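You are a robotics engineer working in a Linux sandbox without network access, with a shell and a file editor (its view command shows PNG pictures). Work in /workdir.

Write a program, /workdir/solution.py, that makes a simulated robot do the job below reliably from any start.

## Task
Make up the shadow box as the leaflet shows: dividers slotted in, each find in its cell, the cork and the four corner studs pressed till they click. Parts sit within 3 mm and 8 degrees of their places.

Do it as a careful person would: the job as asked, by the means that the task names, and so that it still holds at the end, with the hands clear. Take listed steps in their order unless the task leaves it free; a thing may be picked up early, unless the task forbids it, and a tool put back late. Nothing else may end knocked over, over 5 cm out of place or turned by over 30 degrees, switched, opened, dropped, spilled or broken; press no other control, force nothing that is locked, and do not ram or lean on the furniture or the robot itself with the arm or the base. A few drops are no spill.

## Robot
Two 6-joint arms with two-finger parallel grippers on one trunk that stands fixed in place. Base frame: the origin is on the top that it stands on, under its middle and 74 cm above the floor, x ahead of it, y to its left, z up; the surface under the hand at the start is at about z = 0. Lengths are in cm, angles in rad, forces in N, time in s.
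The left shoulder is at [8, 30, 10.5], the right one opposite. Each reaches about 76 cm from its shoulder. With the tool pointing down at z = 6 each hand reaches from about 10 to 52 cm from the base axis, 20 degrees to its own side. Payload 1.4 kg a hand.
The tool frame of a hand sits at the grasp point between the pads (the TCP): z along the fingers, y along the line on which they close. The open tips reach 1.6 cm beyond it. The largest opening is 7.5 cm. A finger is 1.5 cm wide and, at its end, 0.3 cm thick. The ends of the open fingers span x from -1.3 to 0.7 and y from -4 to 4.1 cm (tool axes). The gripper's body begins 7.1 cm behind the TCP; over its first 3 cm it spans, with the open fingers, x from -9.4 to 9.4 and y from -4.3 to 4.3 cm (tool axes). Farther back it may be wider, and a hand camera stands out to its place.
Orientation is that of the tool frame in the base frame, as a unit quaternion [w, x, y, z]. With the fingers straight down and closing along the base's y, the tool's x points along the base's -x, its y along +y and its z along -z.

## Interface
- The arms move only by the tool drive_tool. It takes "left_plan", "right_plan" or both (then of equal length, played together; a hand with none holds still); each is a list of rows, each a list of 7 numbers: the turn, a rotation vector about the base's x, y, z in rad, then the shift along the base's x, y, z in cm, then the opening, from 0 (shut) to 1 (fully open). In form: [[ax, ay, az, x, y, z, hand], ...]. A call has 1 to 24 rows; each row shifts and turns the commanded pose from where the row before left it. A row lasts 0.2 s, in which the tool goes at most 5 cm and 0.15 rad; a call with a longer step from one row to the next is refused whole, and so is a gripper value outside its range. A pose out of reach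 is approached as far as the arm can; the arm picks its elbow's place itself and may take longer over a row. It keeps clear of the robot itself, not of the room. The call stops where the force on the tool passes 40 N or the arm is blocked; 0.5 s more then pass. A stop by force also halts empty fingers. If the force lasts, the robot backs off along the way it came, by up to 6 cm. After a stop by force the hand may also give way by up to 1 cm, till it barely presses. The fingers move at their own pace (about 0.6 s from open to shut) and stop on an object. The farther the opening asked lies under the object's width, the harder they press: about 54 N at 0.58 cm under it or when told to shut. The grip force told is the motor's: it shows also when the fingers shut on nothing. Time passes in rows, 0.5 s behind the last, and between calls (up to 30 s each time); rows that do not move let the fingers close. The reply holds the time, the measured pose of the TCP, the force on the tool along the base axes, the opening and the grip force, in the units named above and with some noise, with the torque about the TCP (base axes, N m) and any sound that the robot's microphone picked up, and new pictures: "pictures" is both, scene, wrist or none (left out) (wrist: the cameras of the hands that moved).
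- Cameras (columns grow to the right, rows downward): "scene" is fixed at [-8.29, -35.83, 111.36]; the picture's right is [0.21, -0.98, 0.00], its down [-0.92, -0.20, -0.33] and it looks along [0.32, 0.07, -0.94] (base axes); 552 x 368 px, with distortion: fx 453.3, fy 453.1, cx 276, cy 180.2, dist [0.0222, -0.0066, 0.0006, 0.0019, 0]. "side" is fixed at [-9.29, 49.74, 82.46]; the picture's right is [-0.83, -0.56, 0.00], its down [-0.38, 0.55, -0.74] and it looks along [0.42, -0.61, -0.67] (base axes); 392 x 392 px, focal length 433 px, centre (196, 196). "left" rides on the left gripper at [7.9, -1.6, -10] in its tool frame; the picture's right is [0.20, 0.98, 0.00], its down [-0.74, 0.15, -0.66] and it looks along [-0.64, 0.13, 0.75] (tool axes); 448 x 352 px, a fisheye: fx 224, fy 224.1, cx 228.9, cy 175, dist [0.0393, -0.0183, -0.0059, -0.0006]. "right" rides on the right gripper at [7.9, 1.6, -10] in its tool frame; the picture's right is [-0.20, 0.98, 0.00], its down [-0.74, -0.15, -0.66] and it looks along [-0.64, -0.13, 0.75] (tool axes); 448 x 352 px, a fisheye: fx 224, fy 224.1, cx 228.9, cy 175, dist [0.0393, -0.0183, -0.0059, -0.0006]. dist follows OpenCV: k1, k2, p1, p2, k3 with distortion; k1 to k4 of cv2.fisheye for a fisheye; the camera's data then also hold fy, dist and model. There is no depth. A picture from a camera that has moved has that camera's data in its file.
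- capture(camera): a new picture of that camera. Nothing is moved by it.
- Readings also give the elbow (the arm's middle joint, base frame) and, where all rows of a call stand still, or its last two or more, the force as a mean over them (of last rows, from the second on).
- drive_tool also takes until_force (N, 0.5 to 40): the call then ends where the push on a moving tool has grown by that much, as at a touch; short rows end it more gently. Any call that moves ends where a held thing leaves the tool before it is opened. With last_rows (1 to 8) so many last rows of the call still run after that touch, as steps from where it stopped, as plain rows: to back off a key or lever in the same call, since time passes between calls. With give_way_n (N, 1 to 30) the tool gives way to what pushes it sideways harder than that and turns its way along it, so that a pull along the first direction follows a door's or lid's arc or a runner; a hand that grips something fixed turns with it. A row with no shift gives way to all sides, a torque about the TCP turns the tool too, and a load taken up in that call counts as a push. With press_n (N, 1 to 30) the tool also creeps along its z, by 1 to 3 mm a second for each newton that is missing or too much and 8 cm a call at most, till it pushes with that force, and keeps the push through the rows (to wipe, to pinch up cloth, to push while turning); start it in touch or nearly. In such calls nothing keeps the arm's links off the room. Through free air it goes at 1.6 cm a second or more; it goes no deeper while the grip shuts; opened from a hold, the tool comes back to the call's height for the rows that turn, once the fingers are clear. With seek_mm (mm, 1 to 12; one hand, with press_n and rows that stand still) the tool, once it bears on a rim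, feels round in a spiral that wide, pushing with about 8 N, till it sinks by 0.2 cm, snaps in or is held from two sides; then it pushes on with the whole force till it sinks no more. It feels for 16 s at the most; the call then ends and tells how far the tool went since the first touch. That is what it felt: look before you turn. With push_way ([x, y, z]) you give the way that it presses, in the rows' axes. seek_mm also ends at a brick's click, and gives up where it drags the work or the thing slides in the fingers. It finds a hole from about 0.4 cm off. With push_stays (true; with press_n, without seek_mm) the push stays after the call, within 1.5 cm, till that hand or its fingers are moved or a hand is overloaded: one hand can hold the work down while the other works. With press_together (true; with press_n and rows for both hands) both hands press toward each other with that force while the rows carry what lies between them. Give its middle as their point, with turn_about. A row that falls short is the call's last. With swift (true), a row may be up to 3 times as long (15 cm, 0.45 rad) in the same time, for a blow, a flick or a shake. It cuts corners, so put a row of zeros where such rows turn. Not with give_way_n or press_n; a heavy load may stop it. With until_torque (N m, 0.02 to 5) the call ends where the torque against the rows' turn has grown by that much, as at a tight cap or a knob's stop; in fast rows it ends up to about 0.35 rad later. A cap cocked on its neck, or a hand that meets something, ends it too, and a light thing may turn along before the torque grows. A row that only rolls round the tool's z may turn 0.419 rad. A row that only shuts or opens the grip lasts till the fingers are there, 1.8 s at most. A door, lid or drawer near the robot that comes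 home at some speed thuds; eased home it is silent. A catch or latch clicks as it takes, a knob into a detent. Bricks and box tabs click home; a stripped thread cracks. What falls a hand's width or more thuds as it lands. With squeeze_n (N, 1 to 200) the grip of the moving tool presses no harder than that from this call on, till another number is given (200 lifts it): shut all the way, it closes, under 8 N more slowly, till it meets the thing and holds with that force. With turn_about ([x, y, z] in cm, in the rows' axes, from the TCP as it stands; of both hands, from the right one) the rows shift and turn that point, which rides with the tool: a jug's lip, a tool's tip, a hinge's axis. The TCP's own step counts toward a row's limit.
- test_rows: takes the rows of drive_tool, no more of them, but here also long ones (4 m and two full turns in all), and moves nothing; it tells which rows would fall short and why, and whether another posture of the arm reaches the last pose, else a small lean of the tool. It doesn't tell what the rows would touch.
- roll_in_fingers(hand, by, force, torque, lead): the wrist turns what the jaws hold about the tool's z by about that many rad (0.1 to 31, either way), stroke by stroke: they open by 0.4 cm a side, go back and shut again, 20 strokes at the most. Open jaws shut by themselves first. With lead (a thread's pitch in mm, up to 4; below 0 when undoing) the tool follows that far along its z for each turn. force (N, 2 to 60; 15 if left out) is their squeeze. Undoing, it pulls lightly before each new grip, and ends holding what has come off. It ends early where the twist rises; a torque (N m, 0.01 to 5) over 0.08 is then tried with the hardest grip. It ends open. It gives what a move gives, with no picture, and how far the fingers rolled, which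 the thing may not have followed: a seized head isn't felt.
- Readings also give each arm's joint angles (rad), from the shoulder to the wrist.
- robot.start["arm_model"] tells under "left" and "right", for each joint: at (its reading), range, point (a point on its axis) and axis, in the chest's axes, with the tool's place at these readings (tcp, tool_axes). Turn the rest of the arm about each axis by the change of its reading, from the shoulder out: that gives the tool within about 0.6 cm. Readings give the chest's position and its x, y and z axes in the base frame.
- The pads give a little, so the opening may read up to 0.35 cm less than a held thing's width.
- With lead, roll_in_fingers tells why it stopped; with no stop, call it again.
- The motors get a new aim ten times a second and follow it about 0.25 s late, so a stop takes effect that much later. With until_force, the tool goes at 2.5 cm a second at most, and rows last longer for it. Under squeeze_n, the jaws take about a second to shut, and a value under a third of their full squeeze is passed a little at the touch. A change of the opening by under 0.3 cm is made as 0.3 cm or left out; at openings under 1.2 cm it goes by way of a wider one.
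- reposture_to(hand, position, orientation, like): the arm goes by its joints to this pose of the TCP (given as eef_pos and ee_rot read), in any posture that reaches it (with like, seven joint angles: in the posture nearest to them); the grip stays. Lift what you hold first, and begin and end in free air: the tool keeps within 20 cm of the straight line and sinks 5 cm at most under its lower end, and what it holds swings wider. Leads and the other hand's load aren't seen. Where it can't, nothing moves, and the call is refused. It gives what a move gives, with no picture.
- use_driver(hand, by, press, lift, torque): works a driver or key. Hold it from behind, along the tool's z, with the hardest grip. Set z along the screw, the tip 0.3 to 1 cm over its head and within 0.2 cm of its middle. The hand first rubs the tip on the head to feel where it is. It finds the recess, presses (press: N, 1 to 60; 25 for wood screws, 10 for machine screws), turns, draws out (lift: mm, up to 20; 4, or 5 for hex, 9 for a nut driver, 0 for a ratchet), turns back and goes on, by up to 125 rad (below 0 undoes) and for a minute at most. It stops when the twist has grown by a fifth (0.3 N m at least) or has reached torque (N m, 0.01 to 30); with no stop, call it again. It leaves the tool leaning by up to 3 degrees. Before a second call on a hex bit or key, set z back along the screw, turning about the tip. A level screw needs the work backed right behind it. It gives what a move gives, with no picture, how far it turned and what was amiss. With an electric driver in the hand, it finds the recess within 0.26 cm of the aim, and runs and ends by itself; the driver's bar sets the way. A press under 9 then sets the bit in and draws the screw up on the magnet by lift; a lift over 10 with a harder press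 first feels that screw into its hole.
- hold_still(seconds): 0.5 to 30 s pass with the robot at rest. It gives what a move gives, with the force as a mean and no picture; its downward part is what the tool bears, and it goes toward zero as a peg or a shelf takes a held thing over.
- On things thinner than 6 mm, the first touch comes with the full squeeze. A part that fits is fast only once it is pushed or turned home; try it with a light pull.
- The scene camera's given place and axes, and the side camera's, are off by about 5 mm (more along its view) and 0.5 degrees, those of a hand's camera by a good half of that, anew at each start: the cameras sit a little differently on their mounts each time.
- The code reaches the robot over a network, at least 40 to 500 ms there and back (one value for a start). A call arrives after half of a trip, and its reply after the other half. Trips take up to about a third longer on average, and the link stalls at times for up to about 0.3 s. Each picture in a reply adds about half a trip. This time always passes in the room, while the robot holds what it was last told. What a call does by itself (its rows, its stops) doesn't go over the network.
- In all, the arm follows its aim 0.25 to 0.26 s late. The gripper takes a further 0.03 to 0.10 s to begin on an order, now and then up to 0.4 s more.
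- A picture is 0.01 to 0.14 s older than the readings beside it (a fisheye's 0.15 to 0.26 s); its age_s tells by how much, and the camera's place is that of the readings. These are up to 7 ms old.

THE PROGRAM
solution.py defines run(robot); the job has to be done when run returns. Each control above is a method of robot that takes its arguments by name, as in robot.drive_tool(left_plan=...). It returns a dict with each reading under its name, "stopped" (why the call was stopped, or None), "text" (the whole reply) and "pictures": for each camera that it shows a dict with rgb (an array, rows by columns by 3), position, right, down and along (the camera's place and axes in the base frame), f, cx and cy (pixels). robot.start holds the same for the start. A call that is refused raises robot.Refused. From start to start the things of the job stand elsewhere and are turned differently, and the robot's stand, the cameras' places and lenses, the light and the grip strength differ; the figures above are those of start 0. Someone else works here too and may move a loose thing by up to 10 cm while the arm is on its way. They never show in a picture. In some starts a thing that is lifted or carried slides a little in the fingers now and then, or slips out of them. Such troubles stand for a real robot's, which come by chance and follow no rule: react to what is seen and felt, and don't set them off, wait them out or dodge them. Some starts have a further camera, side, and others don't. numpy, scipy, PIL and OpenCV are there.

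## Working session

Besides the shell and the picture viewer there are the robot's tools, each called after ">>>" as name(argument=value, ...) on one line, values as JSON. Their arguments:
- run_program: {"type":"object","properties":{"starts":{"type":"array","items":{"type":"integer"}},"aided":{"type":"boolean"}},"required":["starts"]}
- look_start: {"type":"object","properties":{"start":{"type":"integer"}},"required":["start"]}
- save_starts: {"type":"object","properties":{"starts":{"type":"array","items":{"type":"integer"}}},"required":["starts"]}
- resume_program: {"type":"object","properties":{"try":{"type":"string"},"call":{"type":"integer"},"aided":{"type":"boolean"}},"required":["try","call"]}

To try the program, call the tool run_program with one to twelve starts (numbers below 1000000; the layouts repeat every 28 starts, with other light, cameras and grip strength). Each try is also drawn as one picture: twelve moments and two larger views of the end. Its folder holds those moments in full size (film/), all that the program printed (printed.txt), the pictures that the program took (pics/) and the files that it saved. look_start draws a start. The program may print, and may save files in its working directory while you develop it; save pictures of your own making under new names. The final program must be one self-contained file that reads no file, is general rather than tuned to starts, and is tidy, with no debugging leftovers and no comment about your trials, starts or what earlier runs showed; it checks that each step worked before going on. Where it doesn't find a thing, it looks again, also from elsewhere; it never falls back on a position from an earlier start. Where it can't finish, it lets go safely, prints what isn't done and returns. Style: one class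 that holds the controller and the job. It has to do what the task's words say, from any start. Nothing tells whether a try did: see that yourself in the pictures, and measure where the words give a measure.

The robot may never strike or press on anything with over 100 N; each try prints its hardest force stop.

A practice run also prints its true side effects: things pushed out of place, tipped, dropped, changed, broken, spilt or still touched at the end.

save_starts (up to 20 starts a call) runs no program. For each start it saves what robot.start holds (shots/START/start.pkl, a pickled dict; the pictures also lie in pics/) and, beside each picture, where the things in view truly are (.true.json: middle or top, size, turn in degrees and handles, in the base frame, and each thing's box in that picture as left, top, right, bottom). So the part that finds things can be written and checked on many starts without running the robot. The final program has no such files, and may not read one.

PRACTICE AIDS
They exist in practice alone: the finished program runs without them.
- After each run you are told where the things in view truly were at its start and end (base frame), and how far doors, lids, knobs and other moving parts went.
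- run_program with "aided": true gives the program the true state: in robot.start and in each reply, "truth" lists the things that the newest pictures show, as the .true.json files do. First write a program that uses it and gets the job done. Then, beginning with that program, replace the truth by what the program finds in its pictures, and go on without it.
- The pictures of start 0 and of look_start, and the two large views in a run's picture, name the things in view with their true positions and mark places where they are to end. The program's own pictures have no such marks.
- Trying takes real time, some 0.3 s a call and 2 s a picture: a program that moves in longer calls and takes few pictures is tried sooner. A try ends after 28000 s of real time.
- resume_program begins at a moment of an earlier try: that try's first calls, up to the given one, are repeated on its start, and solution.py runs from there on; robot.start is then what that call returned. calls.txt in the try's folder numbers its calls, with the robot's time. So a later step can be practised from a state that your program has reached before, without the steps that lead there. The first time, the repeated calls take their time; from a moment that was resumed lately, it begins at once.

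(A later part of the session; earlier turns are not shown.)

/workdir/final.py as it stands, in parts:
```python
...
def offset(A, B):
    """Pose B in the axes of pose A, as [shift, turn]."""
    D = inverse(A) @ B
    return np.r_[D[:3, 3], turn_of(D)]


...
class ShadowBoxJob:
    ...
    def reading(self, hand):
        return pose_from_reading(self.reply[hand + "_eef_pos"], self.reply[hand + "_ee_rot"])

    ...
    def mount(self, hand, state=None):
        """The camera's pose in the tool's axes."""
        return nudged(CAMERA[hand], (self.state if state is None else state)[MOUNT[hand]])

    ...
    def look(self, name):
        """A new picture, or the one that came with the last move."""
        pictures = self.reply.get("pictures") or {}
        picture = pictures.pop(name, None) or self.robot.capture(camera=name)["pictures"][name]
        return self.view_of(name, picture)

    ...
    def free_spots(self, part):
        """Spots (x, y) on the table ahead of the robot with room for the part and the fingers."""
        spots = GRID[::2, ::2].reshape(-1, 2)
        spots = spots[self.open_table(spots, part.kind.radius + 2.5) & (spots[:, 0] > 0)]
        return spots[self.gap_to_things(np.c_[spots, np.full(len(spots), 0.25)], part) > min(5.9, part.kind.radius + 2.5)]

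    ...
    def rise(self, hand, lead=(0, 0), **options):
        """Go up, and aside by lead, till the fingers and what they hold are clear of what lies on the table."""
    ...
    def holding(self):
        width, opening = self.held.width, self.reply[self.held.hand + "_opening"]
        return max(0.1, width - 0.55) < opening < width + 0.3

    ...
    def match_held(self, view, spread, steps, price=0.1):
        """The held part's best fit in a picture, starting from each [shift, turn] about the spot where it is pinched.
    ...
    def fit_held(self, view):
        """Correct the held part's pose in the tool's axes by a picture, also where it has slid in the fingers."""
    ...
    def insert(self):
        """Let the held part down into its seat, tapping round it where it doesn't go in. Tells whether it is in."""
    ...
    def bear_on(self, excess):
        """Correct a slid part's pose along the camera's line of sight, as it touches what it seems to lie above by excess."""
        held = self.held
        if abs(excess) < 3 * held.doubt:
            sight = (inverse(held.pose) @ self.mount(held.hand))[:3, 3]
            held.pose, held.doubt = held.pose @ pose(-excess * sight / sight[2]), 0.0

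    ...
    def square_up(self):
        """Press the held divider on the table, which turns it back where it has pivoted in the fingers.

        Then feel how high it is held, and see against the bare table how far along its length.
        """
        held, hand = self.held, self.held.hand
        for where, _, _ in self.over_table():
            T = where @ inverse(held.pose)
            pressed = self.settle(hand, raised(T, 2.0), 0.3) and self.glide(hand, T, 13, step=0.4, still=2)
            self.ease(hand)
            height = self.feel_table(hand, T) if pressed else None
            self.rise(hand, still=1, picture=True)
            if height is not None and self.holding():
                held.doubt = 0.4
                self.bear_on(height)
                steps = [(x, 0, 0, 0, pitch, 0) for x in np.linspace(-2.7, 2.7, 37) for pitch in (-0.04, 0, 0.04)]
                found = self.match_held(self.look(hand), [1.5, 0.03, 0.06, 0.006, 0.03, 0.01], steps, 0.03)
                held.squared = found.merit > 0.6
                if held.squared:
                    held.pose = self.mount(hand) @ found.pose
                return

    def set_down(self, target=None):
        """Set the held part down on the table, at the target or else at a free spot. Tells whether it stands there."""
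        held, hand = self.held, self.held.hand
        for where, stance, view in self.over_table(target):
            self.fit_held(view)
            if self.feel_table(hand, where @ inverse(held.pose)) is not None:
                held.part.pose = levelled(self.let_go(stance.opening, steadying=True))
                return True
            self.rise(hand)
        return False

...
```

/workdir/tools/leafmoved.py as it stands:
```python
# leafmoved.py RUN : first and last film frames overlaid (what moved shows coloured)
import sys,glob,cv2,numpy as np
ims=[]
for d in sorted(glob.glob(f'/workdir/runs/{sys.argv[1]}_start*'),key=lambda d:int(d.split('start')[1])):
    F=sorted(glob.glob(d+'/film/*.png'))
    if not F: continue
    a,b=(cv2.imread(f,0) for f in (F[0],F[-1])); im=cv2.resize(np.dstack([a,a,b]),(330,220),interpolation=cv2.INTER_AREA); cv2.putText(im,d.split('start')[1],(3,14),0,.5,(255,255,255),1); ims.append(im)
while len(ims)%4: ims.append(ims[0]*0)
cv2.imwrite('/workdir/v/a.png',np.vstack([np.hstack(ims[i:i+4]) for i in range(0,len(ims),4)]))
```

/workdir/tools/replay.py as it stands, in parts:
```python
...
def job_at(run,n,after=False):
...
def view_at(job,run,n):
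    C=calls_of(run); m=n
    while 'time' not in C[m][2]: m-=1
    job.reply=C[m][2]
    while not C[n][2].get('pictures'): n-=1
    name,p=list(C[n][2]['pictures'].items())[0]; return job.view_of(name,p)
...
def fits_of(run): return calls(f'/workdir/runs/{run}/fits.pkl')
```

View /workdir/v/a.png

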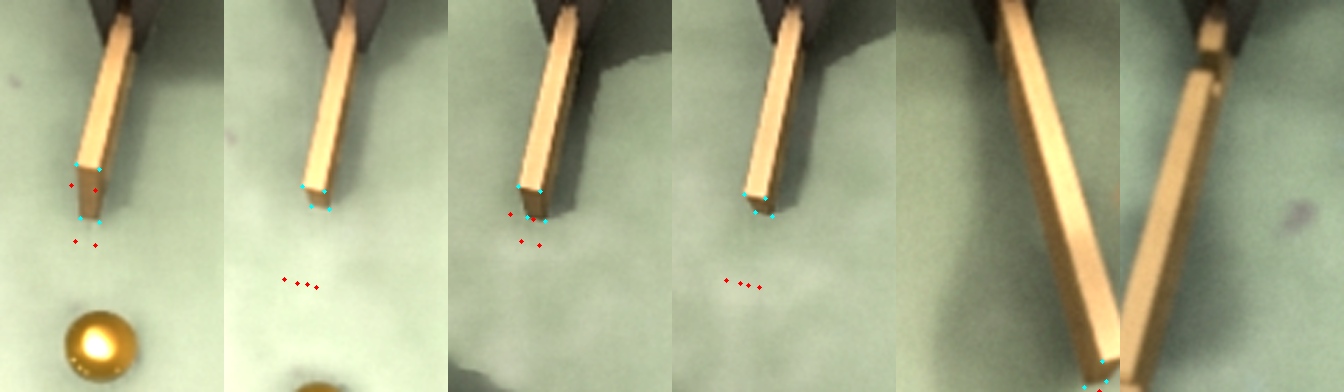

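```bash
cd /workdir; python - <<'E'
import sys; sys.path.insert(0,'tools'); from ed import *
s=open('src/q_put.py').read()
a=s.index('            self.rise(hand, still=1, picture=True)\n            if height is not None and self.holding():'); b=s.index('    def set_down')
s=s[:a]+'''            if height is not None and self.holding():
                held.doubt = 0.4
                self.bear_on(height)
                steps = [(x, 0, 0, 0, pitch, 0) for x in np.linspace(-2.7, 2.7, 37) for pitch in (-0.04, 0, 0.04)]
                found = self.match_held(self.look(hand), [1.5, 0.03, 0.06, 0.006, 0.03, 0.01], steps, 0.03)
                held.squared = found.merit > 0.45
                if held.squared:
                    held.pose = self.mount(hand) @ found.pose
            self.rise(hand)
            if height is not None:
                return

'''+s[b:]
open('src/q_put.py','w').write(s)
E
tools/build.sh; cat > /tmp/y.py <<'E'
import sys,time; sys.path.insert(0,'/workdir/tools')
from replay import *
run,n='045_start284',109
F=[x for x in fits_of(run) if x[1]=='held' and x[0]<=n][-1]; hand=F[2]
job=job_at(run,n); v=view_at(job,run,n)
job.held=Record(part=job.parts[1],hand=hand,width=0.4,pose=job.mount(hand)@F[4][0][1],doubt=0.3,taps=1,squared=False); b=job.held.pose
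job.aim={hand:job.reading(hand)}
job.over_table=lambda: iter([(np.eye(4),None,None)]); job.settle=job.glide=job.rise=job.ease=lambda *a,**k: True; job.feel_table=lambda *a: -0.43; job.look=lambda h: v
job.square_up(); print(job.held.squared, offset(b,job.held.pose)); job.held.taps=0; b=job.held.pose
for m in (112,114): job.fit_held(view_at(job,run,m)); print(m,offset(b,job.held.pose),job.held.doubt)
print(len(job.free_spots(job.parts[-1])),job.free_spots(job.parts[-1]).min(0))
E
cd tools; python /tmp/y.py; cd ..; awk 'length>140' final.py | wc -l; grep -n "print(" final.py; grep -n "open(\|pickle\|import " final.py; grep -n "plan.doubt" final.py; sed -n '/def square_up/,/def set_down/p' final.py; cp final.py solution.py; cp -r src src_046; cp final.py final_046.py
```

```text
  2308  16368 128084 final.py
True [-0.189  0.036  0.496 -0.     0.039 -0.004]
112 [-0.024  0.002  0.014 -0.     0.006 -0.002] 0.0
114 [-0.016  0.004  0.015 -0.     0.007 -0.002] 0.0
975 [  1. -64.]
0
2296:                print(fault, ", ".join(names))
2298:            print("The shadow box is made up.")
2307:            print("Had to stop:", repr(error))
7:import contextlib
8:import re
9:from functools import lru_cache
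10:from itertools import islice, permutations
11:from types import SimpleNamespace as Record
13:import cv2
14:import numpy as np
15:from scipy.ndimage import gaussian_filter1d
16:from scipy.optimize import linear_sum_assignment
    def square_up(self):
        """Press the held divider on the table, which turns it back where it has pivoted in the fingers.

        Then feel how high it is held, and see against the bare table how far along its length.
        """
        held, hand = self.held, self.held.hand
        for where, _, _ in self.over_table():
            T = where @ inverse(held.pose)
            pressed = self.settle(hand, raised(T, 2.0), 0.3) and self.glide(hand, T, 13, step=0.4, still=2)
            self.ease(hand)
            height = self.feel_table(hand, T) if pressed else None
            if height is not None and self.holding():
                held.doubt = 0.4
                self.bear_on(height)
                steps = [(x, 0, 0, 0, pitch, 0) for x in np.linspace(-2.7, 2.7, 37) for pitch in (-0.04, 0, 0.04)]
                found = self.match_held(self.look(hand), [1.5, 0.03, 0.06, 0.006, 0.03, 0.01], steps, 0.03)
                held.squared = found.merit > 0.45
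                if held.squared:
                    held.pose = self.mount(hand) @ found.pose
            self.rise(hand)
            if height is not None:
                return

    def set_down(self, target=None):
```

>>> run_program(starts=[329,330,331,332,333,334,335,336,337,338,339,340])

```text
start 329: the program ran to its end; ended at 938 s after 512 calls; force stops 0; side effects: none; picture: runs/046_start329/film.png
truly, at the start (base frame, cm): shadow box middle [27.8, 20.3, 2.1], turned -88.0 degrees; red spool middle [16.3, 24.7, 1.4], turned -31.0 degrees; teal spool middle [14.6, -12.8, 1.4], turned 109.0 degrees; tiny bottle middle [16.4, 0.5, 1.6], turned -56.0 degrees; large cog middle [53.3, -10.6, 0.4], turned -89.0 degrees; small cog middle [29.4, -11.6, 0.4], turned -156.0 degrees; large disc bead middle [8.0, -14.6, 0.4], turned -109.0 degrees; small disc bead middle [30.2, -5.8, 0.4], turned -107.0 degrees; domino middle [24.1, 2.4, 0.5], turned 133.0 degrees; resin mask middle [42.2, -10.3, 0.5], turned -90.0 degrees; thimble middle [38.9, 20.4, 1.1], turned 144.0 degrees; long divider middle [21.5, 48.3, 1.8], turned -90.0 degrees; short divider middle [26.0, 48.3, 1.8], turned -90.0 degrees; short divider middle [30.5, 48.3, 1.8], turned -90.0 degrees; short divider middle [35.0, 48.3, 1.8], turned -90.0 degrees; cork middle [40.2, 14.7, 0.7], turned 22.0 degrees
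truly, at the end (base frame, cm): shadow box middle [27.8, 20.3, 2.1], turned -88.0 degrees; red spool middle [30.6, 29.4, 2.0], turned -60.0 degrees; teal spool middle [25.0, 11.2, 2.0], turned -142.0 degrees; tiny bottle middle [31.0, 17.5, 2.2], turned -70.0 degrees; large cog middle [31.3, 11.4, 2.6], turned -60.0 degrees; small cog middle [31.3, 11.4, 3.4], turned -158.0 degrees; large disc bead middle [24.3, 29.2, 2.6], turned -138.0 degrees; small disc bead middle [24.3, 29.2, 3.4], turned 59.0 degrees; domino middle [24.5, 23.2, 2.7], turned -88.0 degrees; resin mask middle [30.8, 23.4, 2.9], turned -87.0 degrees; thimble middle [24.7, 17.2, 2.7], turned 139.0 degrees; long divider middle [27.8, 20.4, 1.9], turned 92.0 degrees; short divider middle [28.1, 14.4, 1.9], turned -178.0 degrees; short divider middle [27.8, 20.4, 1.9], turned -178.0 degrees; short divider middle [27.6, 26.3, 1.9], turned -178.0 degrees; cork middle [31.0, 17.5, 3.9], turned 38.0 degrees
The shadow box is made up.

start 330: the program ran to its end; ended at 1005 s after 466 calls; force stops 0; side effects: none; picture: runs/046_start330/film.png
truly, at the start (base frame, cm): shadow box middle [26.8, 10.6, 2.1], turned -83.0 degrees; red spool middle [11.4, 7.0, 1.4], turned -118.0 degrees; teal spool middle [32.9, -36.4, 1.4], turned 57.0 degrees; tiny bottle middle [14.0, -11.3, 1.6], turned 66.0 degrees; large cog middle [6.1, -16.3, 0.4], turned 26.0 degrees; small cog middle [8.6, -2.3, 0.4], turned -68.0 degrees; large disc bead middle [39.5, -12.3, 0.4], turned -75.0 degrees; small disc bead middle [38.9, -5.5, 0.4], turned -48.0 degrees; domino middle [28.5, -17.7, 0.5], turned -109.0 degrees; resin mask middle [51.1, -17.7, 0.5], turned -22.0 degrees; thimble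 middle [39.7, 28.3, 1.1], turned -112.0 degrees; long divider middle [22.7, 38.3, 1.8], turned -92.0 degrees; short divider middle [26.0, 38.3, 1.8], turned -90.0 degrees; short divider middle [30.5, 38.3, 1.8], turned -90.0 degrees; short divider middle [35.0, 38.3, 1.8], turned -90.0 degrees; cork middle [19.0, -28.6, 0.7], turned 74.0 degrees
truly, at the end (base frame, cm): shadow box middle [26.8, 10.6, 2.1], turned -83.0 degrees; red spool middle [28.9, 19.9, 2.0], turned -33.0 degrees; teal spool middle [24.7, 1.2, 2.0], turned 79.0 degrees; tiny bottle middle [30.3, 7.9, 2.2], turned -33.0 degrees; large cog middle [31.0, 2.0, 2.6], turned -82.0 degrees; small cog middle [30.9, 1.9, 3.4], turned 132.0 degrees; large disc bead middle [22.7, 19.2, 2.6], turned -7.0 degrees; small disc bead middle [22.7, 19.2, 3.4], turned -97.0 degrees; domino middle [23.4, 13.2, 2.7], turned -83.0 degrees; resin mask middle [29.7, 13.8, 2.9], turned -83.0 degrees; thimble middle [24.1, 7.2, 2.7], turned -135.0 degrees; long divider middle [26.8, 10.6, 1.9], turned 97.0 degrees; short divider middle [27.5, 4.6, 1.9], turned -173.0 degrees; short divider middle [26.9, 10.6, 1.9], turned -173.0 degrees; short divider middle [26.2, 16.5, 1.9], turned -174.0 degrees; cork middle [30.3, 7.9, 3.9], turned 170.0 degrees
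The shadow box is made up.

start 331: the program ran to its end; ended at 1292 s after 654 calls; force stops 0; side effects: none; picture: runs/046_start331/film.png
truly, at the start (base frame, cm): shadow box middle [28.0, 0.0, 2.1], turned -90.0 degrees; red spool middle [23.4, -32.0, 1.4], turned -180.0 degrees; teal spool middle [35.7, -30.6, 1.4], turned -148.0 degrees; tiny bottle middle [38.8, -13.5, 1.6], turned 17.0 degrees; large cog middle [40.0, -0.3, 0.4], turned 26.0 degrees; small cog middle [9.4, -11.9, 0.4], turned 156.0 degrees; large disc bead middle [13.3, -46.7, 0.4], turned -137.0 degrees; small disc bead middle [22.3, -22.4, 0.4], turned 68.0 degrees; domino middle [33.3, -18.1, 0.5], turned 86.0 degrees; resin mask middle [36.6, -37.2, 0.5], turned -164.0 degrees; thimble middle [13.2, -5.5, 1.1], turned -106.0 degrees; long divider middle [21.5, 28.3, 1.8], turned -90.0 degrees; short divider middle [26.0, 28.3, 1.8], turned -90.0 degrees; short divider middle [30.5, 28.3, 1.8], turned -90.0 degrees; short divider middle [35.0, 28.3, 1.8], turned -90.0 degrees; cork middle [30.9, -26.7, 0.7], turned -129.0 degrees
truly, at the end (base frame, cm): shadow box middle [28.0, 0.1, 2.1], turned -89.0 degrees; red spool middle [31.0, 9.1, 2.0], turned -80.0 degrees; teal spool middle [24.9, -9.0, 2.0], turned -147.0 degrees; tiny bottle middle [31.2, -2.9, 2.2], turned 77.0 degrees; large cog middle [31.2, -8.9, 2.6], turned 39.0 degrees; small cog middle [31.2, -8.9, 3.4], turned 128.0 degrees; large disc bead middle [24.8, 9.0, 2.6], turned 25.0 degrees; small disc bead middle [24.8, 9.0, 3.4], turned 69.0 degrees; domino middle [24.8, 3.1, 2.7], turned 91.0 degrees; resin mask middle [31.0, 3.1, 2.9], turned -90.0 degrees; thimble middle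 [24.9, -3.0, 2.7], turned 179.0 degrees; long divider middle [28.0, 0.2, 1.9], turned -90.0 degrees; short divider middle [27.9, 6.1, 1.9], turned 1.0 degrees; short divider middle [28.0, 0.1, 1.9], turned 1.0 degrees; short divider middle [28.1, -5.9, 1.9], turned 1.0 degrees; cork middle [31.2, -2.9, 3.9], turned -85.0 degrees
The shadow box is made up.

start 332: the program ran to its end; ended at 912 s after 509 calls; force stops 0; side effects: none; picture: runs/046_start332/film.png
truly, at the start (base frame, cm): shadow box middle [31.0, 9.2, 2.1], turned -165.0 degrees; red spool middle [7.6, -5.7, 1.4], turned -179.0 degrees; teal spool middle [34.6, -35.3, 1.4], turned 61.0 degrees; tiny bottle middle [28.0, -27.1, 1.6], turned -170.0 degrees; large cog middle [5.0, -15.7, 0.4], turned 15.0 degrees; large disc bead middle [36.9, -28.6, 0.4], turned -81.0 degrees; small disc bead middle [39.9, -34.3, 0.4], turned -43.0 degrees; domino middle [26.2, -18.2, 0.5], turned -154.0 degrees; resin mask middle [35.1, -12.1, 0.5], turned -79.0 degrees; thimble middle [31.2, 26.4, 1.1], turned -143.0 degrees; long divider middle [23.0, 38.5, 1.8], turned -94.0 degrees; short divider middle [26.0, 38.3, 1.8], turned -90.0 degrees; short divider middle [30.5, 38.3, 1.8], turned -90.0 degrees; short divider middle [35.0, 38.3, 1.8], turned -90.0 degrees; cork middle [25.6, -5.6, 0.7], turned 168.0 degrees; corner stud middle [40.5, 49.0, 0.5], turned -87.0 degrees
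truly, at the end (base frame, cm): shadow box middle [31.0, 9.2, 2.1], turned -165.0 degrees; red spool middle [40.5, 8.5, 2.0], turned -153.0 degrees; teal spool middle [21.5, 10.0, 2.0], turned 179.0 degrees; tiny bottle middle [28.9, 5.4, 2.2], turned -172.0 degrees; large cog middle [23.1, 3.8, 2.6], turned 16.0 degrees; small cog middle [23.2, 3.9, 3.4], turned -92.0 degrees; large disc bead middle [38.9, 14.5, 2.6], turned -22.0 degrees; small disc bead middle [38.9, 14.5, 3.4], turned 31.0 degrees; domino middle [33.1, 13.0, 2.7], turned -165.0 degrees; resin mask middle [34.7, 7.0, 2.9], turned -165.0 degrees; thimble middle [27.3, 11.6, 2.7], turned 155.0 degrees; long divider middle [31.0, 9.2, 1.9], turned -165.0 degrees; short divider middle [25.2, 7.7, 1.9], turned 105.0 degrees; short divider middle [31.0, 9.2, 1.9], turned 105.0 degrees; short divider middle [36.8, 10.7, 1.9], turned 105.0 degrees; cork middle [28.9, 5.4, 3.9], turned 179.0 degrees
The shadow box is made up.

start 333: the program ran to its end; ended at 1009 s after 509 calls; force stops 0; side effects: none; picture: runs/046_start333/film.png
truly, at the start (base frame, cm): shadow box middle [31.4, 12.4, 2.1], turned -93.0 degrees; red spool middle [34.0, -22.4, 1.4], turned -61.0 degrees; teal spool middle [44.7, -17.5, 1.4], turned -4.0 degrees; tiny bottle middle [32.6, -4.2, 1.6], turned -90.0 degrees; large cog middle [24.3, -18.1, 0.4], turned -58.0 degrees; small cog middle [45.3, 0.8, 0.4], turned 105.0 degrees; large disc bead middle [24.0, -10.8, 0.4], turned -92.0 degrees; small disc bead middle [35.6, -30.3, 0.4], turned 128.0 degrees; domino middle [18.7, 5.6, 0.5], turned 149.0 degrees; resin mask middle [11.3, 10.3, 0.5], turned -10.0 degrees; thimble middle [13.5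, -9.7, 1.1], turned 145.0 degrees; long divider middle [21.5, 38.3, 1.8], turned -90.0 degrees; short divider middle [26.0, 38.3, 1.8], turned -90.0 degrees; short divider middle [30.5, 38.3, 1.8], turned -90.0 degrees; short divider middle [35.0, 38.3, 1.8], turned -90.0 degrees; cork middle [29.5, -9.1, 0.7], turned -109.0 degrees
truly, at the end (base frame, cm): shadow box middle [31.4, 12.4, 2.1], turned -93.0 degrees; red spool middle [35.1, 21.2, 2.0], turned -3.0 degrees; teal spool middle [27.8, 3.6, 2.0], turned 9.0 degrees; tiny bottle middle [34.5, 9.3, 2.2], turned -122.0 degrees; large cog middle [34.1, 3.2, 2.6], turned -41.0 degrees; small cog middle [34.2, 3.3, 3.4], turned 52.0 degrees; large disc bead middle [28.7, 21.6, 2.6], turned -20.0 degrees; small disc bead middle [28.8, 21.5, 3.4], turned -145.0 degrees; domino middle [28.4, 15.6, 2.7], turned -93.0 degrees; resin mask middle [34.7, 15.3, 2.9], turned -94.0 degrees; thimble middle [28.1, 9.7, 2.7], turned -70.0 degrees; long divider middle [31.4, 12.4, 1.9], turned 87.0 degrees; short divider middle [31.2, 6.5, 1.9], turned 177.0 degrees; short divider middle [31.5, 12.5, 1.9], turned 177.0 degrees; short divider middle [31.8, 18.5, 1.9], turned 177.0 degrees; cork middle [34.5, 9.3, 3.9], turned -82.0 degrees
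The shadow box is made up.

start 334: the program ran to its end; ended at 1118 s after 535 calls; force stops 0; side effects: none; picture: runs/046_start334/film.png
truly, at the start (base frame, cm): shadow box middle [24.0, 9.9, 2.1], turned -89.0 degrees; red spool middle [26.8, -8.1, 1.4], turned 56.0 degrees; teal spool middle [30.4, -22.2, 1.4], turned 118.0 degrees; tiny bottle middle [31.2, -11.8, 1.6], turned -9.0 degrees; large cog middle [22.3, -30.3, 0.4], turned 64.0 degrees; small cog middle [8.4, -12.6, 0.4], turned 30.0 degrees; large disc bead middle [42.6, -6.3, 0.4], turned -30.0 degrees; small disc bead middle [45.8, -22.7, 0.4], turned 149.0 degrees; domino middle [41.0, 1.8, 0.5], turned 91.0 degrees; resin mask middle [37.0, -7.1, 0.5], turned -13.0 degrees; thimble middle [9.6, 0.5, 1.1], turned -130.0 degrees; long divider middle [21.5, 38.3, 1.8], turned -90.0 degrees; short divider middle [26.0, 38.3, 1.8], turned -90.0 degrees; short divider middle [30.5, 38.3, 1.8], turned -90.0 degrees; short divider middle [35.0, 38.3, 1.8], turned -90.0 degrees; cork middle [43.0, -28.7, 0.7], turned -3.0 degrees
truly, at the end (base frame, cm): shadow box middle [24.0, 9.9, 2.1], turned -89.0 degrees; red spool middle [27.0, 19.0, 2.0], turned 67.0 degrees; teal spool middle [21.1, 0.8, 2.0], turned 107.0 degrees; tiny bottle middle [27.3, 7.0, 2.2], turned -53.0 degrees; large cog middle [27.4, 1.0, 2.6], turned 161.0 degrees; small cog middle [27.4, 1.0, 3.4], turned 21.0 degrees; large disc bead middle [20.7, 18.8, 2.6], turned 31.0 degrees; small disc bead middle [20.8, 18.9, 3.4], turned -164.0 degrees; domino middle [20.9, 12.9, 2.7], turned 91.0 degrees; resin mask middle [27.2, 13.0, 2.9], turned -89.0 degrees; thimble middle [21.0, 6.8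, 2.7], turned -173.0 degrees; long divider middle [24.0, 10.0, 1.9], turned 91.0 degrees; short divider middle [24.2, 4.0, 1.9], turned -179.0 degrees; short divider middle [24.1, 10.0, 1.9], turned -179.0 degrees; short divider middle [23.9, 16.0, 1.9], turned -179.0 degrees; cork middle [27.3, 7.0, 3.9], turned -2.0 degrees
The shadow box is made up.

start 335: the program ran to its end; ended at 1313 s after 610 calls; force stops 0; side effects: none; picture: runs/046_start335/film.png
truly, at the start (base frame, cm): shadow box middle [26.0, -26.3, 2.1], turned -56.0 degrees; red spool middle [67.6, -31.7, 1.4], turned -66.0 degrees; teal spool middle [48.7, -27.6, 1.4], turned -65.0 degrees; tiny bottle middle [49.5, -10.4, 1.6], turned 75.0 degrees; large cog middle [68.4, -38.3, 0.4], turned 117.0 degrees; small cog middle [62.5, -25.6, 0.4], turned -141.0 degrees; large disc bead middle [47.1, -33.6, 0.4], turned 56.0 degrees; small disc bead middle [45.1, -13.2, 0.4], turned 163.0 degrees; domino middle [35.0, -14.4, 0.5], turned -169.0 degrees; resin mask middle [39.6, -48.3, 0.5], turned -16.0 degrees; thimble middle [63.9, -42.1, 1.1], turned 135.0 degrees; long divider middle [10.4, 0.8, 1.8], turned -48.0 degrees; short divider middle [12.5, 3.0, 1.8], turned -45.0 degrees; short divider middle [15.7, 6.2, 1.8], turned -45.0 degrees; short divider middle [18.9, 9.4, 1.8], turned -45.0 degrees; cork middle [41.2, -37.8, 0.7], turned -13.0 degrees
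truly, at the end (base frame, cm): shadow box middle [25.8, -26.5, 2.1], turned -56.0 degrees; red spool middle [23.4, -17.2, 2.0], turned -5.0 degrees; teal spool middle [28.2, -35.7, 2.0], turned -81.0 degrees; tiny bottle middle [30.1, -27.2, 2.2], turned 80.0 degrees; large cog middle [34.6, -31.0, 2.1], turned 133.0 degrees; small cog middle [33.4, -32.2, 3.8], turned -130.0 degrees; large disc bead middle [18.2, -20.8, 2.6], turned 147.0 degrees; small disc bead middle [18.2, -20.8, 3.4], turned 166.0 degrees; domino middle [21.5, -25.8, 2.7], turned 124.0 degrees; resin mask middle [26.8, -22.3, 2.9], turned -56.0 degrees; thimble middle [24.9, -30.8, 2.7], turned 91.0 degrees; long divider middle [25.8, -26.5, 1.9], turned -56.0 degrees; short divider middle [29.2, -31.5, 1.9], turned -146.0 degrees; short divider middle [25.9, -26.4, 1.9], turned -146.0 degrees; short divider middle [22.5, -21.5, 1.9], turned -146.0 degrees; cork middle [30.1, -27.2, 3.9], turned 34.0 degrees
Put in, but not seen to sit right: large cog

start 336: the program ran to its end; ended at 801 s after 450 calls; force stops 0; side effects: none; picture: runs/046_start336/film.png
truly, at the start (base frame, cm): shadow box middle [27.9, -19.5, 2.1], turned -88.0 degrees; red spool middle [29.3, -36.9, 1.4], turned -178.0 degrees; teal spool middle [18.2, -36.5, 1.4], turned -89.0 degrees; tiny bottle middle [38.9, -15.5, 1.6], turned -158.0 degrees; large cog middle [48.0, -55.4, 0.4], turned -138.0 degrees; small cog middle [17.4, -43.7, 0.4], turned -81.0 degrees; large disc bead middle [31.9, -42.1, 0.4], turned 51.0 degrees; small disc bead middle [12.6, -66.0, 0.4], turned -165.0 degrees; domino middle [46.0, -65.8, 0.5], turned 180.0 degrees; resin mask middle [35.3, -63.5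, 0.5], turned 118.0 degrees; thimble middle [23.2, -42.4, 1.1], turned -77.0 degrees; long divider middle [23.1, 8.6, 1.8], turned -89.0 degrees; short divider middle [26.0, 8.3, 1.8], turned -90.0 degrees; short divider middle [30.5, 8.3, 1.8], turned -90.0 degrees; short divider middle [35.0, 8.3, 1.8], turned -90.0 degrees; cork middle [50.2, -39.0, 0.7], turned 82.0 degrees
truly, at the end (base frame, cm): shadow box middle [28.0, -19.5, 2.1], turned -88.0 degrees; red spool middle [30.8, -10.4, 2.0], turned -160.0 degrees; teal spool middle [25.2, -28.7, 2.0], turned -11.0 degrees; tiny bottle middle [31.2, -22.5, 2.2], turned 144.0 degrees; large cog middle [31.4, -28.4, 2.6], turned -164.0 degrees; small cog middle [31.5, -28.4, 3.4], turned 21.0 degrees; large disc bead middle [24.4, -10.6, 2.6], turned 173.0 degrees; small disc bead middle [24.5, -10.7, 3.4], turned -24.0 degrees; domino middle [24.7, -16.6, 2.7], turned -87.0 degrees; resin mask middle [30.9, -16.4, 2.9], turned -88.0 degrees; thimble middle [25.0, -22.7, 2.7], turned -44.0 degrees; long divider middle [27.9, -19.5, 1.9], turned -88.0 degrees; short divider middle [28.2, -25.5, 1.9], turned -178.0 degrees; short divider middle [27.9, -19.6, 1.9], turned -178.0 degrees; short divider middle [27.7, -13.6, 1.9], turned -178.0 degrees; cork middle [31.2, -22.5, 3.9], turned 114.0 degrees
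The shadow box is made up.

start 337: the program ran to its end; ended at 864 s after 496 calls; force stops 0; side effects: none; picture: runs/046_start337/film.png
truly, at the start (base frame, cm): shadow box middle [27.8, -9.9, 2.1], turned -92.0 degrees; red spool middle [32.1, -44.3, 1.4], turned 150.0 degrees; teal spool middle [20.8, -27.9, 1.4], turned 121.0 degrees; tiny bottle middle [41.1, 4.2, 1.6], turned -145.0 degrees; large cog middle [31.4, -39.3, 0.4], turned -89.0 degrees; small cog middle [28.6, -50.9, 0.4], turned -105.0 degrees; large disc bead middle [11.4, -44.5, 0.4], turned 68.0 degrees; small disc bead middle [22.2, -35.6, 0.4], turned -174.0 degrees; domino middle [39.5, -9.2, 0.5], turned 63.0 degrees; resin mask middle [41.8, -17.1, 0.5], turned 170.0 degrees; thimble middle [15.9, -6.2, 1.1], turned 158.0 degrees; long divider middle [21.5, 18.3, 1.8], turned -90.0 degrees; short divider middle [26.0, 18.3, 1.8], turned -90.0 degrees; short divider middle [30.5, 18.3, 1.8], turned -90.0 degrees; short divider middle [35.0, 18.3, 1.8], turned -90.0 degrees; cork middle [16.5, -29.9, 0.7], turned -82.0 degrees
truly, at the end (base frame, cm): shadow box middle [27.7, -9.9, 2.1], turned -92.0 degrees; red spool middle [31.3, -1.1, 2.0], turned 177.0 degrees; teal spool middle [24.3, -18.8, 2.0], turned 59.0 degrees; tiny bottle middle [30.7, -13.0, 2.2], turned 166.0 degrees; large cog middle [30.5, -19.0, 2.6], turned -14.0 degrees; small cog middle [30.5, -19.0, 3.4], turned -19.0 degrees; large disc bead middle [25.0, -0.7, 2.6], turned -175.0 degrees; small disc bead middle [25.0, -0.7, 3.4], turned -133.0 degrees; domino middle [24.8, -6.7, 2.7], turned 88.0 degrees; resin mask middle [31.0, -7.0, 2.9], turned -92.0 degrees; thimble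 middle [24.5, -12.7, 2.7], turned 79.0 degrees; long divider middle [27.7, -9.9, 1.9], turned -92.0 degrees; short divider middle [27.4, -15.9, 1.9], turned 178.0 degrees; short divider middle [28.0, -3.8, 1.9], turned -2.0 degrees; short divider middle [27.7, -9.9, 1.9], turned -2.0 degrees; cork middle [30.7, -13.0, 3.9], turned -42.0 degrees
The shadow box is made up.

start 338: the program ran to its end; ended at 980 s after 539 calls; force stops 0; side effects: none; picture: runs/046_start338/film.png
truly, at the start (base frame, cm): shadow box middle [28.7, 10.5, 2.1], turned -92.0 degrees; red spool middle [26.5, -32.5, 1.4], turned -137.0 degrees; teal spool middle [50.0, -23.4, 1.4], turned -62.0 degrees; tiny bottle middle [39.7, 2.9, 1.6], turned 103.0 degrees; large cog middle [37.4, -7.5, 0.4], turned 106.0 degrees; small cog middle [40.4, 16.3, 0.4], turned -178.0 degrees; large disc bead middle [31.4, -26.9, 0.4], turned -2.0 degrees; small disc bead middle [30.2, -12.0, 0.4], turned 65.0 degrees; domino middle [5.0, -8.3, 0.5], turned 33.0 degrees; resin mask middle [12.8, -19.1, 0.5], turned -108.0 degrees; thimble middle [15.3, -1.9, 1.1], turned -98.0 degrees; long divider middle [21.5, 38.3, 1.8], turned -90.0 degrees; short divider middle [26.0, 38.3, 1.8], turned -90.0 degrees; short divider middle [30.5, 38.3, 1.8], turned -90.0 degrees; short divider middle [35.0, 38.3, 1.8], turned -90.0 degrees; cork middle [36.4, -23.9, 0.7], turned -25.0 degrees
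truly, at the end (base frame, cm): shadow box middle [28.7, 10.5, 2.1], turned -92.0 degrees; red spool middle [32.2, 19.3, 2.0], turned -48.0 degrees; teal spool middle [25.3, 1.5, 2.0], turned -60.0 degrees; tiny bottle middle [31.8, 7.3, 2.2], turned -14.0 degrees; large cog middle [31.6, 1.3, 2.6], turned 114.0 degrees; small cog middle [31.6, 1.4, 3.4], turned 144.0 degrees; large disc bead middle [25.8, 19.5, 2.6], turned 73.0 degrees; small disc bead middle [25.8, 19.6, 3.4], turned 64.0 degrees; domino middle [25.7, 13.6, 2.7], turned -91.0 degrees; resin mask middle [31.9, 13.3, 2.9], turned -92.0 degrees; thimble middle [25.5, 7.6, 2.7], turned -21.0 degrees; long divider middle [28.8, 10.5, 1.9], turned 88.0 degrees; short divider middle [28.6, 4.5, 1.9], turned 178.0 degrees; short divider middle [28.8, 10.5, 1.9], turned 178.0 degrees; short divider middle [29.0, 16.5, 1.9], turned 178.0 degrees; cork middle [31.8, 7.3, 3.9], turned 5.0 degrees
The shadow box is made up.

start 339: the program ran to its end; ended at 1023 s after 532 calls; force stops 0; side effects: none; picture: runs/046_start339/film.png
truly, at the start (base frame, cm): shadow box middle [27.6, 14.9, 2.1], turned -90.0 degrees; red spool middle [15.5, -5.3, 1.4], turned 179.0 degrees; teal spool middle [36.4, -21.3, 1.4], turned -14.0 degrees; tiny bottle middle [16.0, 9.9, 1.6], turned 37.0 degrees; large cog middle [27.7, -16.5, 0.4], turned -53.0 degrees; small cog middle [8.7, 4.5, 0.4], turned 60.0 degrees; large disc bead middle [31.5, -3.1, 0.4], turned -15.0 degrees; small disc bead middle [14.3, -13.4, 0.4], turned 54.0 degrees; domino middle [5.7, -7.2, 0.5], turned -176.0 degrees; resin mask middle [37.3, -9.8, 0.5], turned 54.0 degrees; thimble middle [50.2, -6.9, 1.1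], turned 161.0 degrees; long divider middle [22.9, 43.4, 1.8], turned -86.0 degrees; short divider middle [26.0, 43.3, 1.8], turned -90.0 degrees; short divider middle [30.5, 43.3, 1.8], turned -90.0 degrees; short divider middle [35.0, 43.3, 1.8], turned -90.0 degrees; cork middle [19.3, -22.1, 0.7], turned 24.0 degrees
truly, at the end (base frame, cm): shadow box middle [27.6, 14.9, 2.1], turned -90.0 degrees; red spool middle [30.7, 24.0, 2.0], turned -107.0 degrees; teal spool middle [24.4, 5.9, 2.0], turned 30.0 degrees; tiny bottle middle [30.7, 11.9, 2.2], turned 9.0 degrees; large cog middle [30.7, 5.9, 2.6], turned -38.0 degrees; small cog middle [30.7, 5.9, 3.4], turned 19.0 degrees; large disc bead middle [24.4, 24.0, 2.6], turned 76.0 degrees; small disc bead middle [24.4, 24.0, 3.4], turned -80.0 degrees; domino middle [24.4, 17.9, 2.7], turned -90.0 degrees; resin mask middle [30.7, 18.0, 2.9], turned -90.0 degrees; thimble middle [24.4, 11.9, 2.7], turned -169.0 degrees; long divider middle [27.6, 15.0, 1.9], turned 90.0 degrees; short divider middle [27.6, 9.0, 1.9], turned -180.0 degrees; short divider middle [27.6, 15.0, 1.9], turned -180.0 degrees; short divider middle [27.6, 21.0, 1.9], turned 180.0 degrees; cork middle [30.7, 11.9, 3.9], turned -50.0 degrees
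The shadow box is made up.

start 340: the program ran to its end; ended at 1009 s after 558 calls; force stops 0; side effects: none; picture: runs/046_start340/film.png
truly, at the start (base frame, cm): shadow box middle [21.3, -3.1, 2.1], turned 168.0 degrees; red spool middle [29.1, -34.9, 1.4], turned 165.0 degrees; teal spool middle [34.4, -38.1, 1.4], turned 19.0 degrees; tiny bottle middle [39.1, -40.8, 1.6], turned 62.0 degrees; large cog middle [33.8, -22.4, 0.4], turned 108.0 degrees; small cog middle [0.0, -36.8, 0.4], turned 82.0 degrees; large disc bead middle [26.1, -28.0, 0.4], turned 65.0 degrees; small disc bead middle [31.1, -44.5, 0.4], turned 128.0 degrees; domino middle [1.5, -14.5, 0.5], turned 55.0 degrees; resin mask middle [11.8, -21.2, 0.5], turned 14.0 degrees; thimble middle [23.8, -43.2, 1.1], turned 135.0 degrees; long divider middle [16.5, 23.3, 1.8], turned -90.0 degrees; short divider middle [21.0, 23.3, 1.8], turned -90.0 degrees; short divider middle [25.5, 23.3, 1.8], turned -90.0 degrees; short divider middle [30.0, 23.3, 1.8], turned -90.0 degrees; cork middle [22.7, -48.5, 0.7], turned 8.0 degrees
truly, at the end (base frame, cm): shadow box middle [21.3, -3.1, 2.1], turned 168.0 degrees; red spool middle [29.5, -8.0, 2.0], turned -102.0 degrees; teal spool middle [13.2, 1.9, 2.0], turned 125.0 degrees; tiny bottle middle [17.8, -5.6, 2.2], turned 109.0 degrees; large cog middle [11.8, -4.3, 2.6], turned -140.0 degrees; small cog middle [11.9, -4.3, 3.4], turned -155.0 degrees; large disc bead middle [30.8, -1.9, 2.6], turned 52.0 degrees; small disc bead middle [30.8, -1.8, 3.4], turned -170.0 degrees; domino middle [24.9, -0.6, 2.7], turned 168.0 degrees; resin mask middle [23.6, -6.7, 2.9], turned 169.0 degrees; thimble middle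 [19.1, 0.6, 2.7], turned -117.0 degrees; long divider middle [21.3, -3.1, 1.9], turned 168.0 degrees; short divider middle [21.3, -3.1, 1.9], turned -102.0 degrees; short divider middle [15.4, -1.8, 1.9], turned -102.0 degrees; short divider middle [27.1, -4.2, 1.9], turned -102.0 degrees; cork middle [17.8, -5.6, 3.9], turned 144.0 degrees
The shadow box is made up.
```

```bash
cd /workdir; python tools/leafmoved.py 046 | tail -15; ls runs/046_start335 | head; ls runs/046_start335/pics | wc -l; head -5 runs/046_start335/calls.txt | cut -c1-250; cat tools/sol_full.py
```

```text
calls.txt
film
film.png
pics
printed.txt
solution.py
366
1 3.2 s test_rows
2 7.0 s drive_tool
3 7.6 s test_rows
4 13.3 s drive_tool
5 15.0 s drive_tool
import sys; sys.path.insert(0,'/workdir/tools')
from devjob import *
import resource,traceback
def run(robot):
    job=Dev(Rec(robot)); job.patience=12; job.limit=2200; job.log(SOURCE)
    for stage in (job.make_up,job.wind_up):
        try: stage()
        except Abort: print('aborted'); job.patience=999
        except Exception as e: job.log('EXC',traceback.format_exc()); print('EXC',repr(e)[:100])
    m=[p.kind.name for p in job.parts if p.seat is None]; print('missing',len(m),m[:1],'unseen',[p.kind.name for p in job.parts if p.seat is not None and not p.confirmed],'loose',[p.kind.name for p in job.parts if p.seat is not None and not p.home])
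    u=resource.getrusage(resource.RUSAGE_SELF); job.log('cpu',u.ru_utime,'mem',u.ru_maxrss)
```

View /workdir/v/a.png

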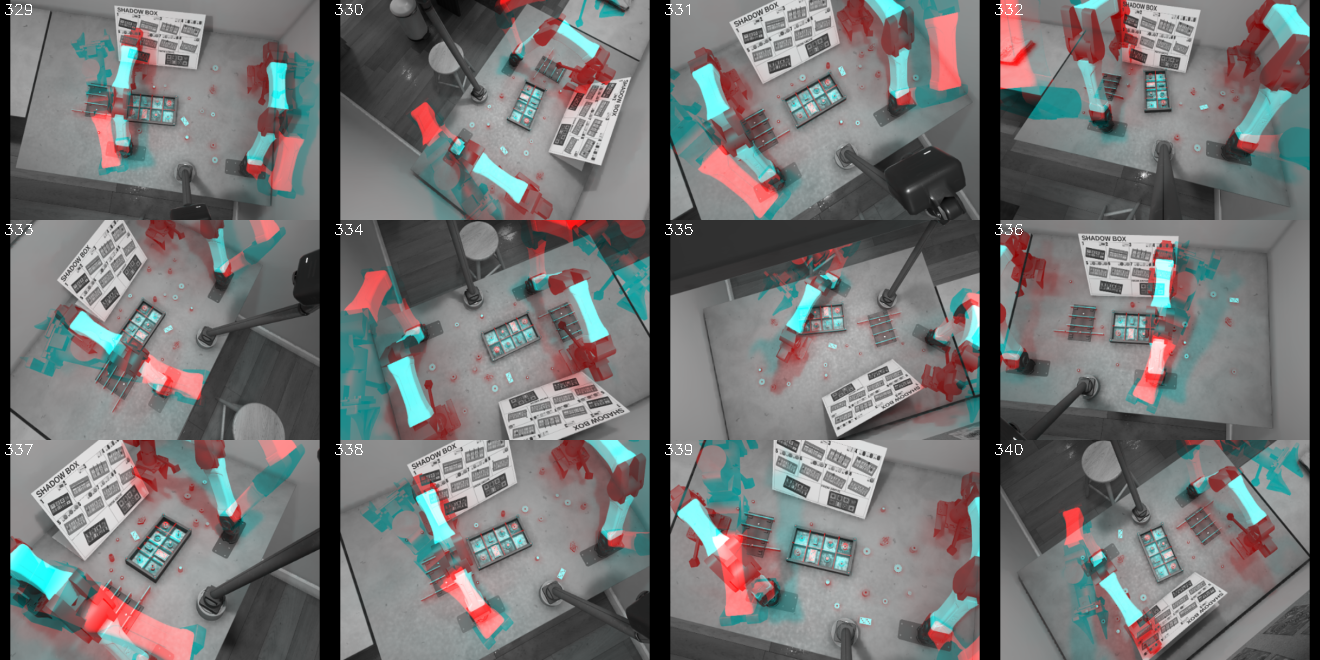

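```bash
cd /workdir; ls runs/046_start335/pics | grep png | tr '\n' ' ' | cut -c1-2600; echo; awk '{printf "%s:%s ", $1,$2}' runs/046_start335/calls.txt | cut -c1-200; cat runs/046_start335/pics/$(ls runs/046_start335/pics | grep json | sed -n 60p) | cut -c1-500
python - <<'E'
import cv2,glob,numpy as np,os
fs=sorted(glob.glob('/workdir/runs/046_start335/pics/*.png'))
sel=fs[78:126]
ims=[]
for f in sel:
    im=cv2.imread(f)[::-1,::-1][120:330,110:340]; im=cv2.resize(im,(160,146),interpolation=cv2.INTER_AREA)
    cv2.putText(im,os.path.basename(f)[:5],(2,12),0,.45,(255,255,255),1); ims.append(im)
cv2.imwrite('/workdir/v/a.png',np.vstack([np.hstack(ims[i:i+8]) for i in range(0,48,8)]))
E
```

```text
000_left.png 000_right.png 000_scene.png 000_side.png 007_left.png 009_left.png 016_right.png 019_right.png 021_right.png 024_right.png 027_right.png 029_right.png 032_right.png 035_right.png 038_right.png 040_right.png 048_left.png 050_left.png 052_left.png 055_left.png 061_right.png 065_right.png 067_right.png 070_right.png 072_right.png 077_left.png 080_left.png 084_left.png 086_left.png 092_right.png 096_right.png 099_right.png 104_right.png 106_right.png 109_right.png 121_right.png 125_right.png 128_right.png 136_right.png 138_right.png 140_right.png 150_right.png 152_right.png 156_right.png 161_right.png 164_right.png 166_right.png 177_right.png 179_right.png 184_right.png 188_right.png 190_right.png 192_right.png 201_right.png 203_right.png 207_right.png 211_right.png 213_right.png 215_right.png 225_right.png 227_right.png 229_right.png 234_right.png 236_right.png 238_right.png 247_right.png 249_right.png 251_right.png 259_right.png 261_right.png 263_right.png 272_right.png 274_right.png 277_right.png 279_right.png 280_right.png 283_right.png 285_right.png 288_right.png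 298_right.png 300_right.png 303_right.png 306_right.png 307_right.png 313_right.png 315_right.png 317_right.png 326_right.png 328_right.png 330_right.png 331_right.png 332_right.png 337_right.png 340_right.png 342_right.png 345_right.png 350_right.png 361_right.png 371_right.png 373_right.png 375_right.png 377_right.png 379_right.png 384_left.png 388_left.png 391_left.png 394_left.png 399_right.png 402_right.png 409_right.png 411_right.png 413_right.png 421_right.png 424_right.png 427_right.png 430_right.png 435_right.png 437_right.png 439_right.png 448_right.png 450_right.png 452_right.png 454_right.png 456_right.png 461_left.png 465_left.png 468_left.png 471_left.png 476_right.png 478_right.png 486_right.png 488_right.png 490_right.png 497_right.png 499_right.png 501_right.png 505_right.png 507_right.png 510_right.png 515_right.png 518_right.png 520_right.png 522_right.png 526_right.png 528_right.png 530_right.png 537_right.png 541_right.png 543_right.png 547_right.png 549_right.png 551_right.png 562_right.png 564_right.png 566_right.png 571_right.png 573_right.png 575_right.png 584_right.png 586_right.png 588_right.png 592_right.png 594_right.png 596_right.png 607_right.png 611_right.png 616_left.png 618_left.png 622_left.png 625_left.png 627_left.png 631_left.png 636_right.png 638_right.png 643_right.png 645_right.png 647_right.png 656_right.png 657_right.png 659_right.png 661_right.png 663_right.png 665_right.png 

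1:3.2 2:7.0 3:7.6 4:13.3 5:15.0 6:15.6 7:17.8 8:18.4 9:24.0 10:25.3 11:25.7 12:30.9 13:31.5 14:33.9 15:34.5 16:36.5 17:37.1 18:42.8 19:43.4 20:45.8 21:46.4 22:49.5 23:51.4 24:55.9 25:56.4 26:60.7 27:6
{"position": [20.94, -30.7, 15.68], "right": [-0.3448, 0.9384, 0.0241], "down": [0.5945, 0.1985, 0.7792], "along": [0.7264, 0.283, -0.6263], "f": 224.0, "cx": 228.9, "cy": 175.0, "fy": 224.1, "dist": [0.0393, -0.0183, -0.0059, -0.0006], "model": "fisheye", "age_s": 0.161}
```

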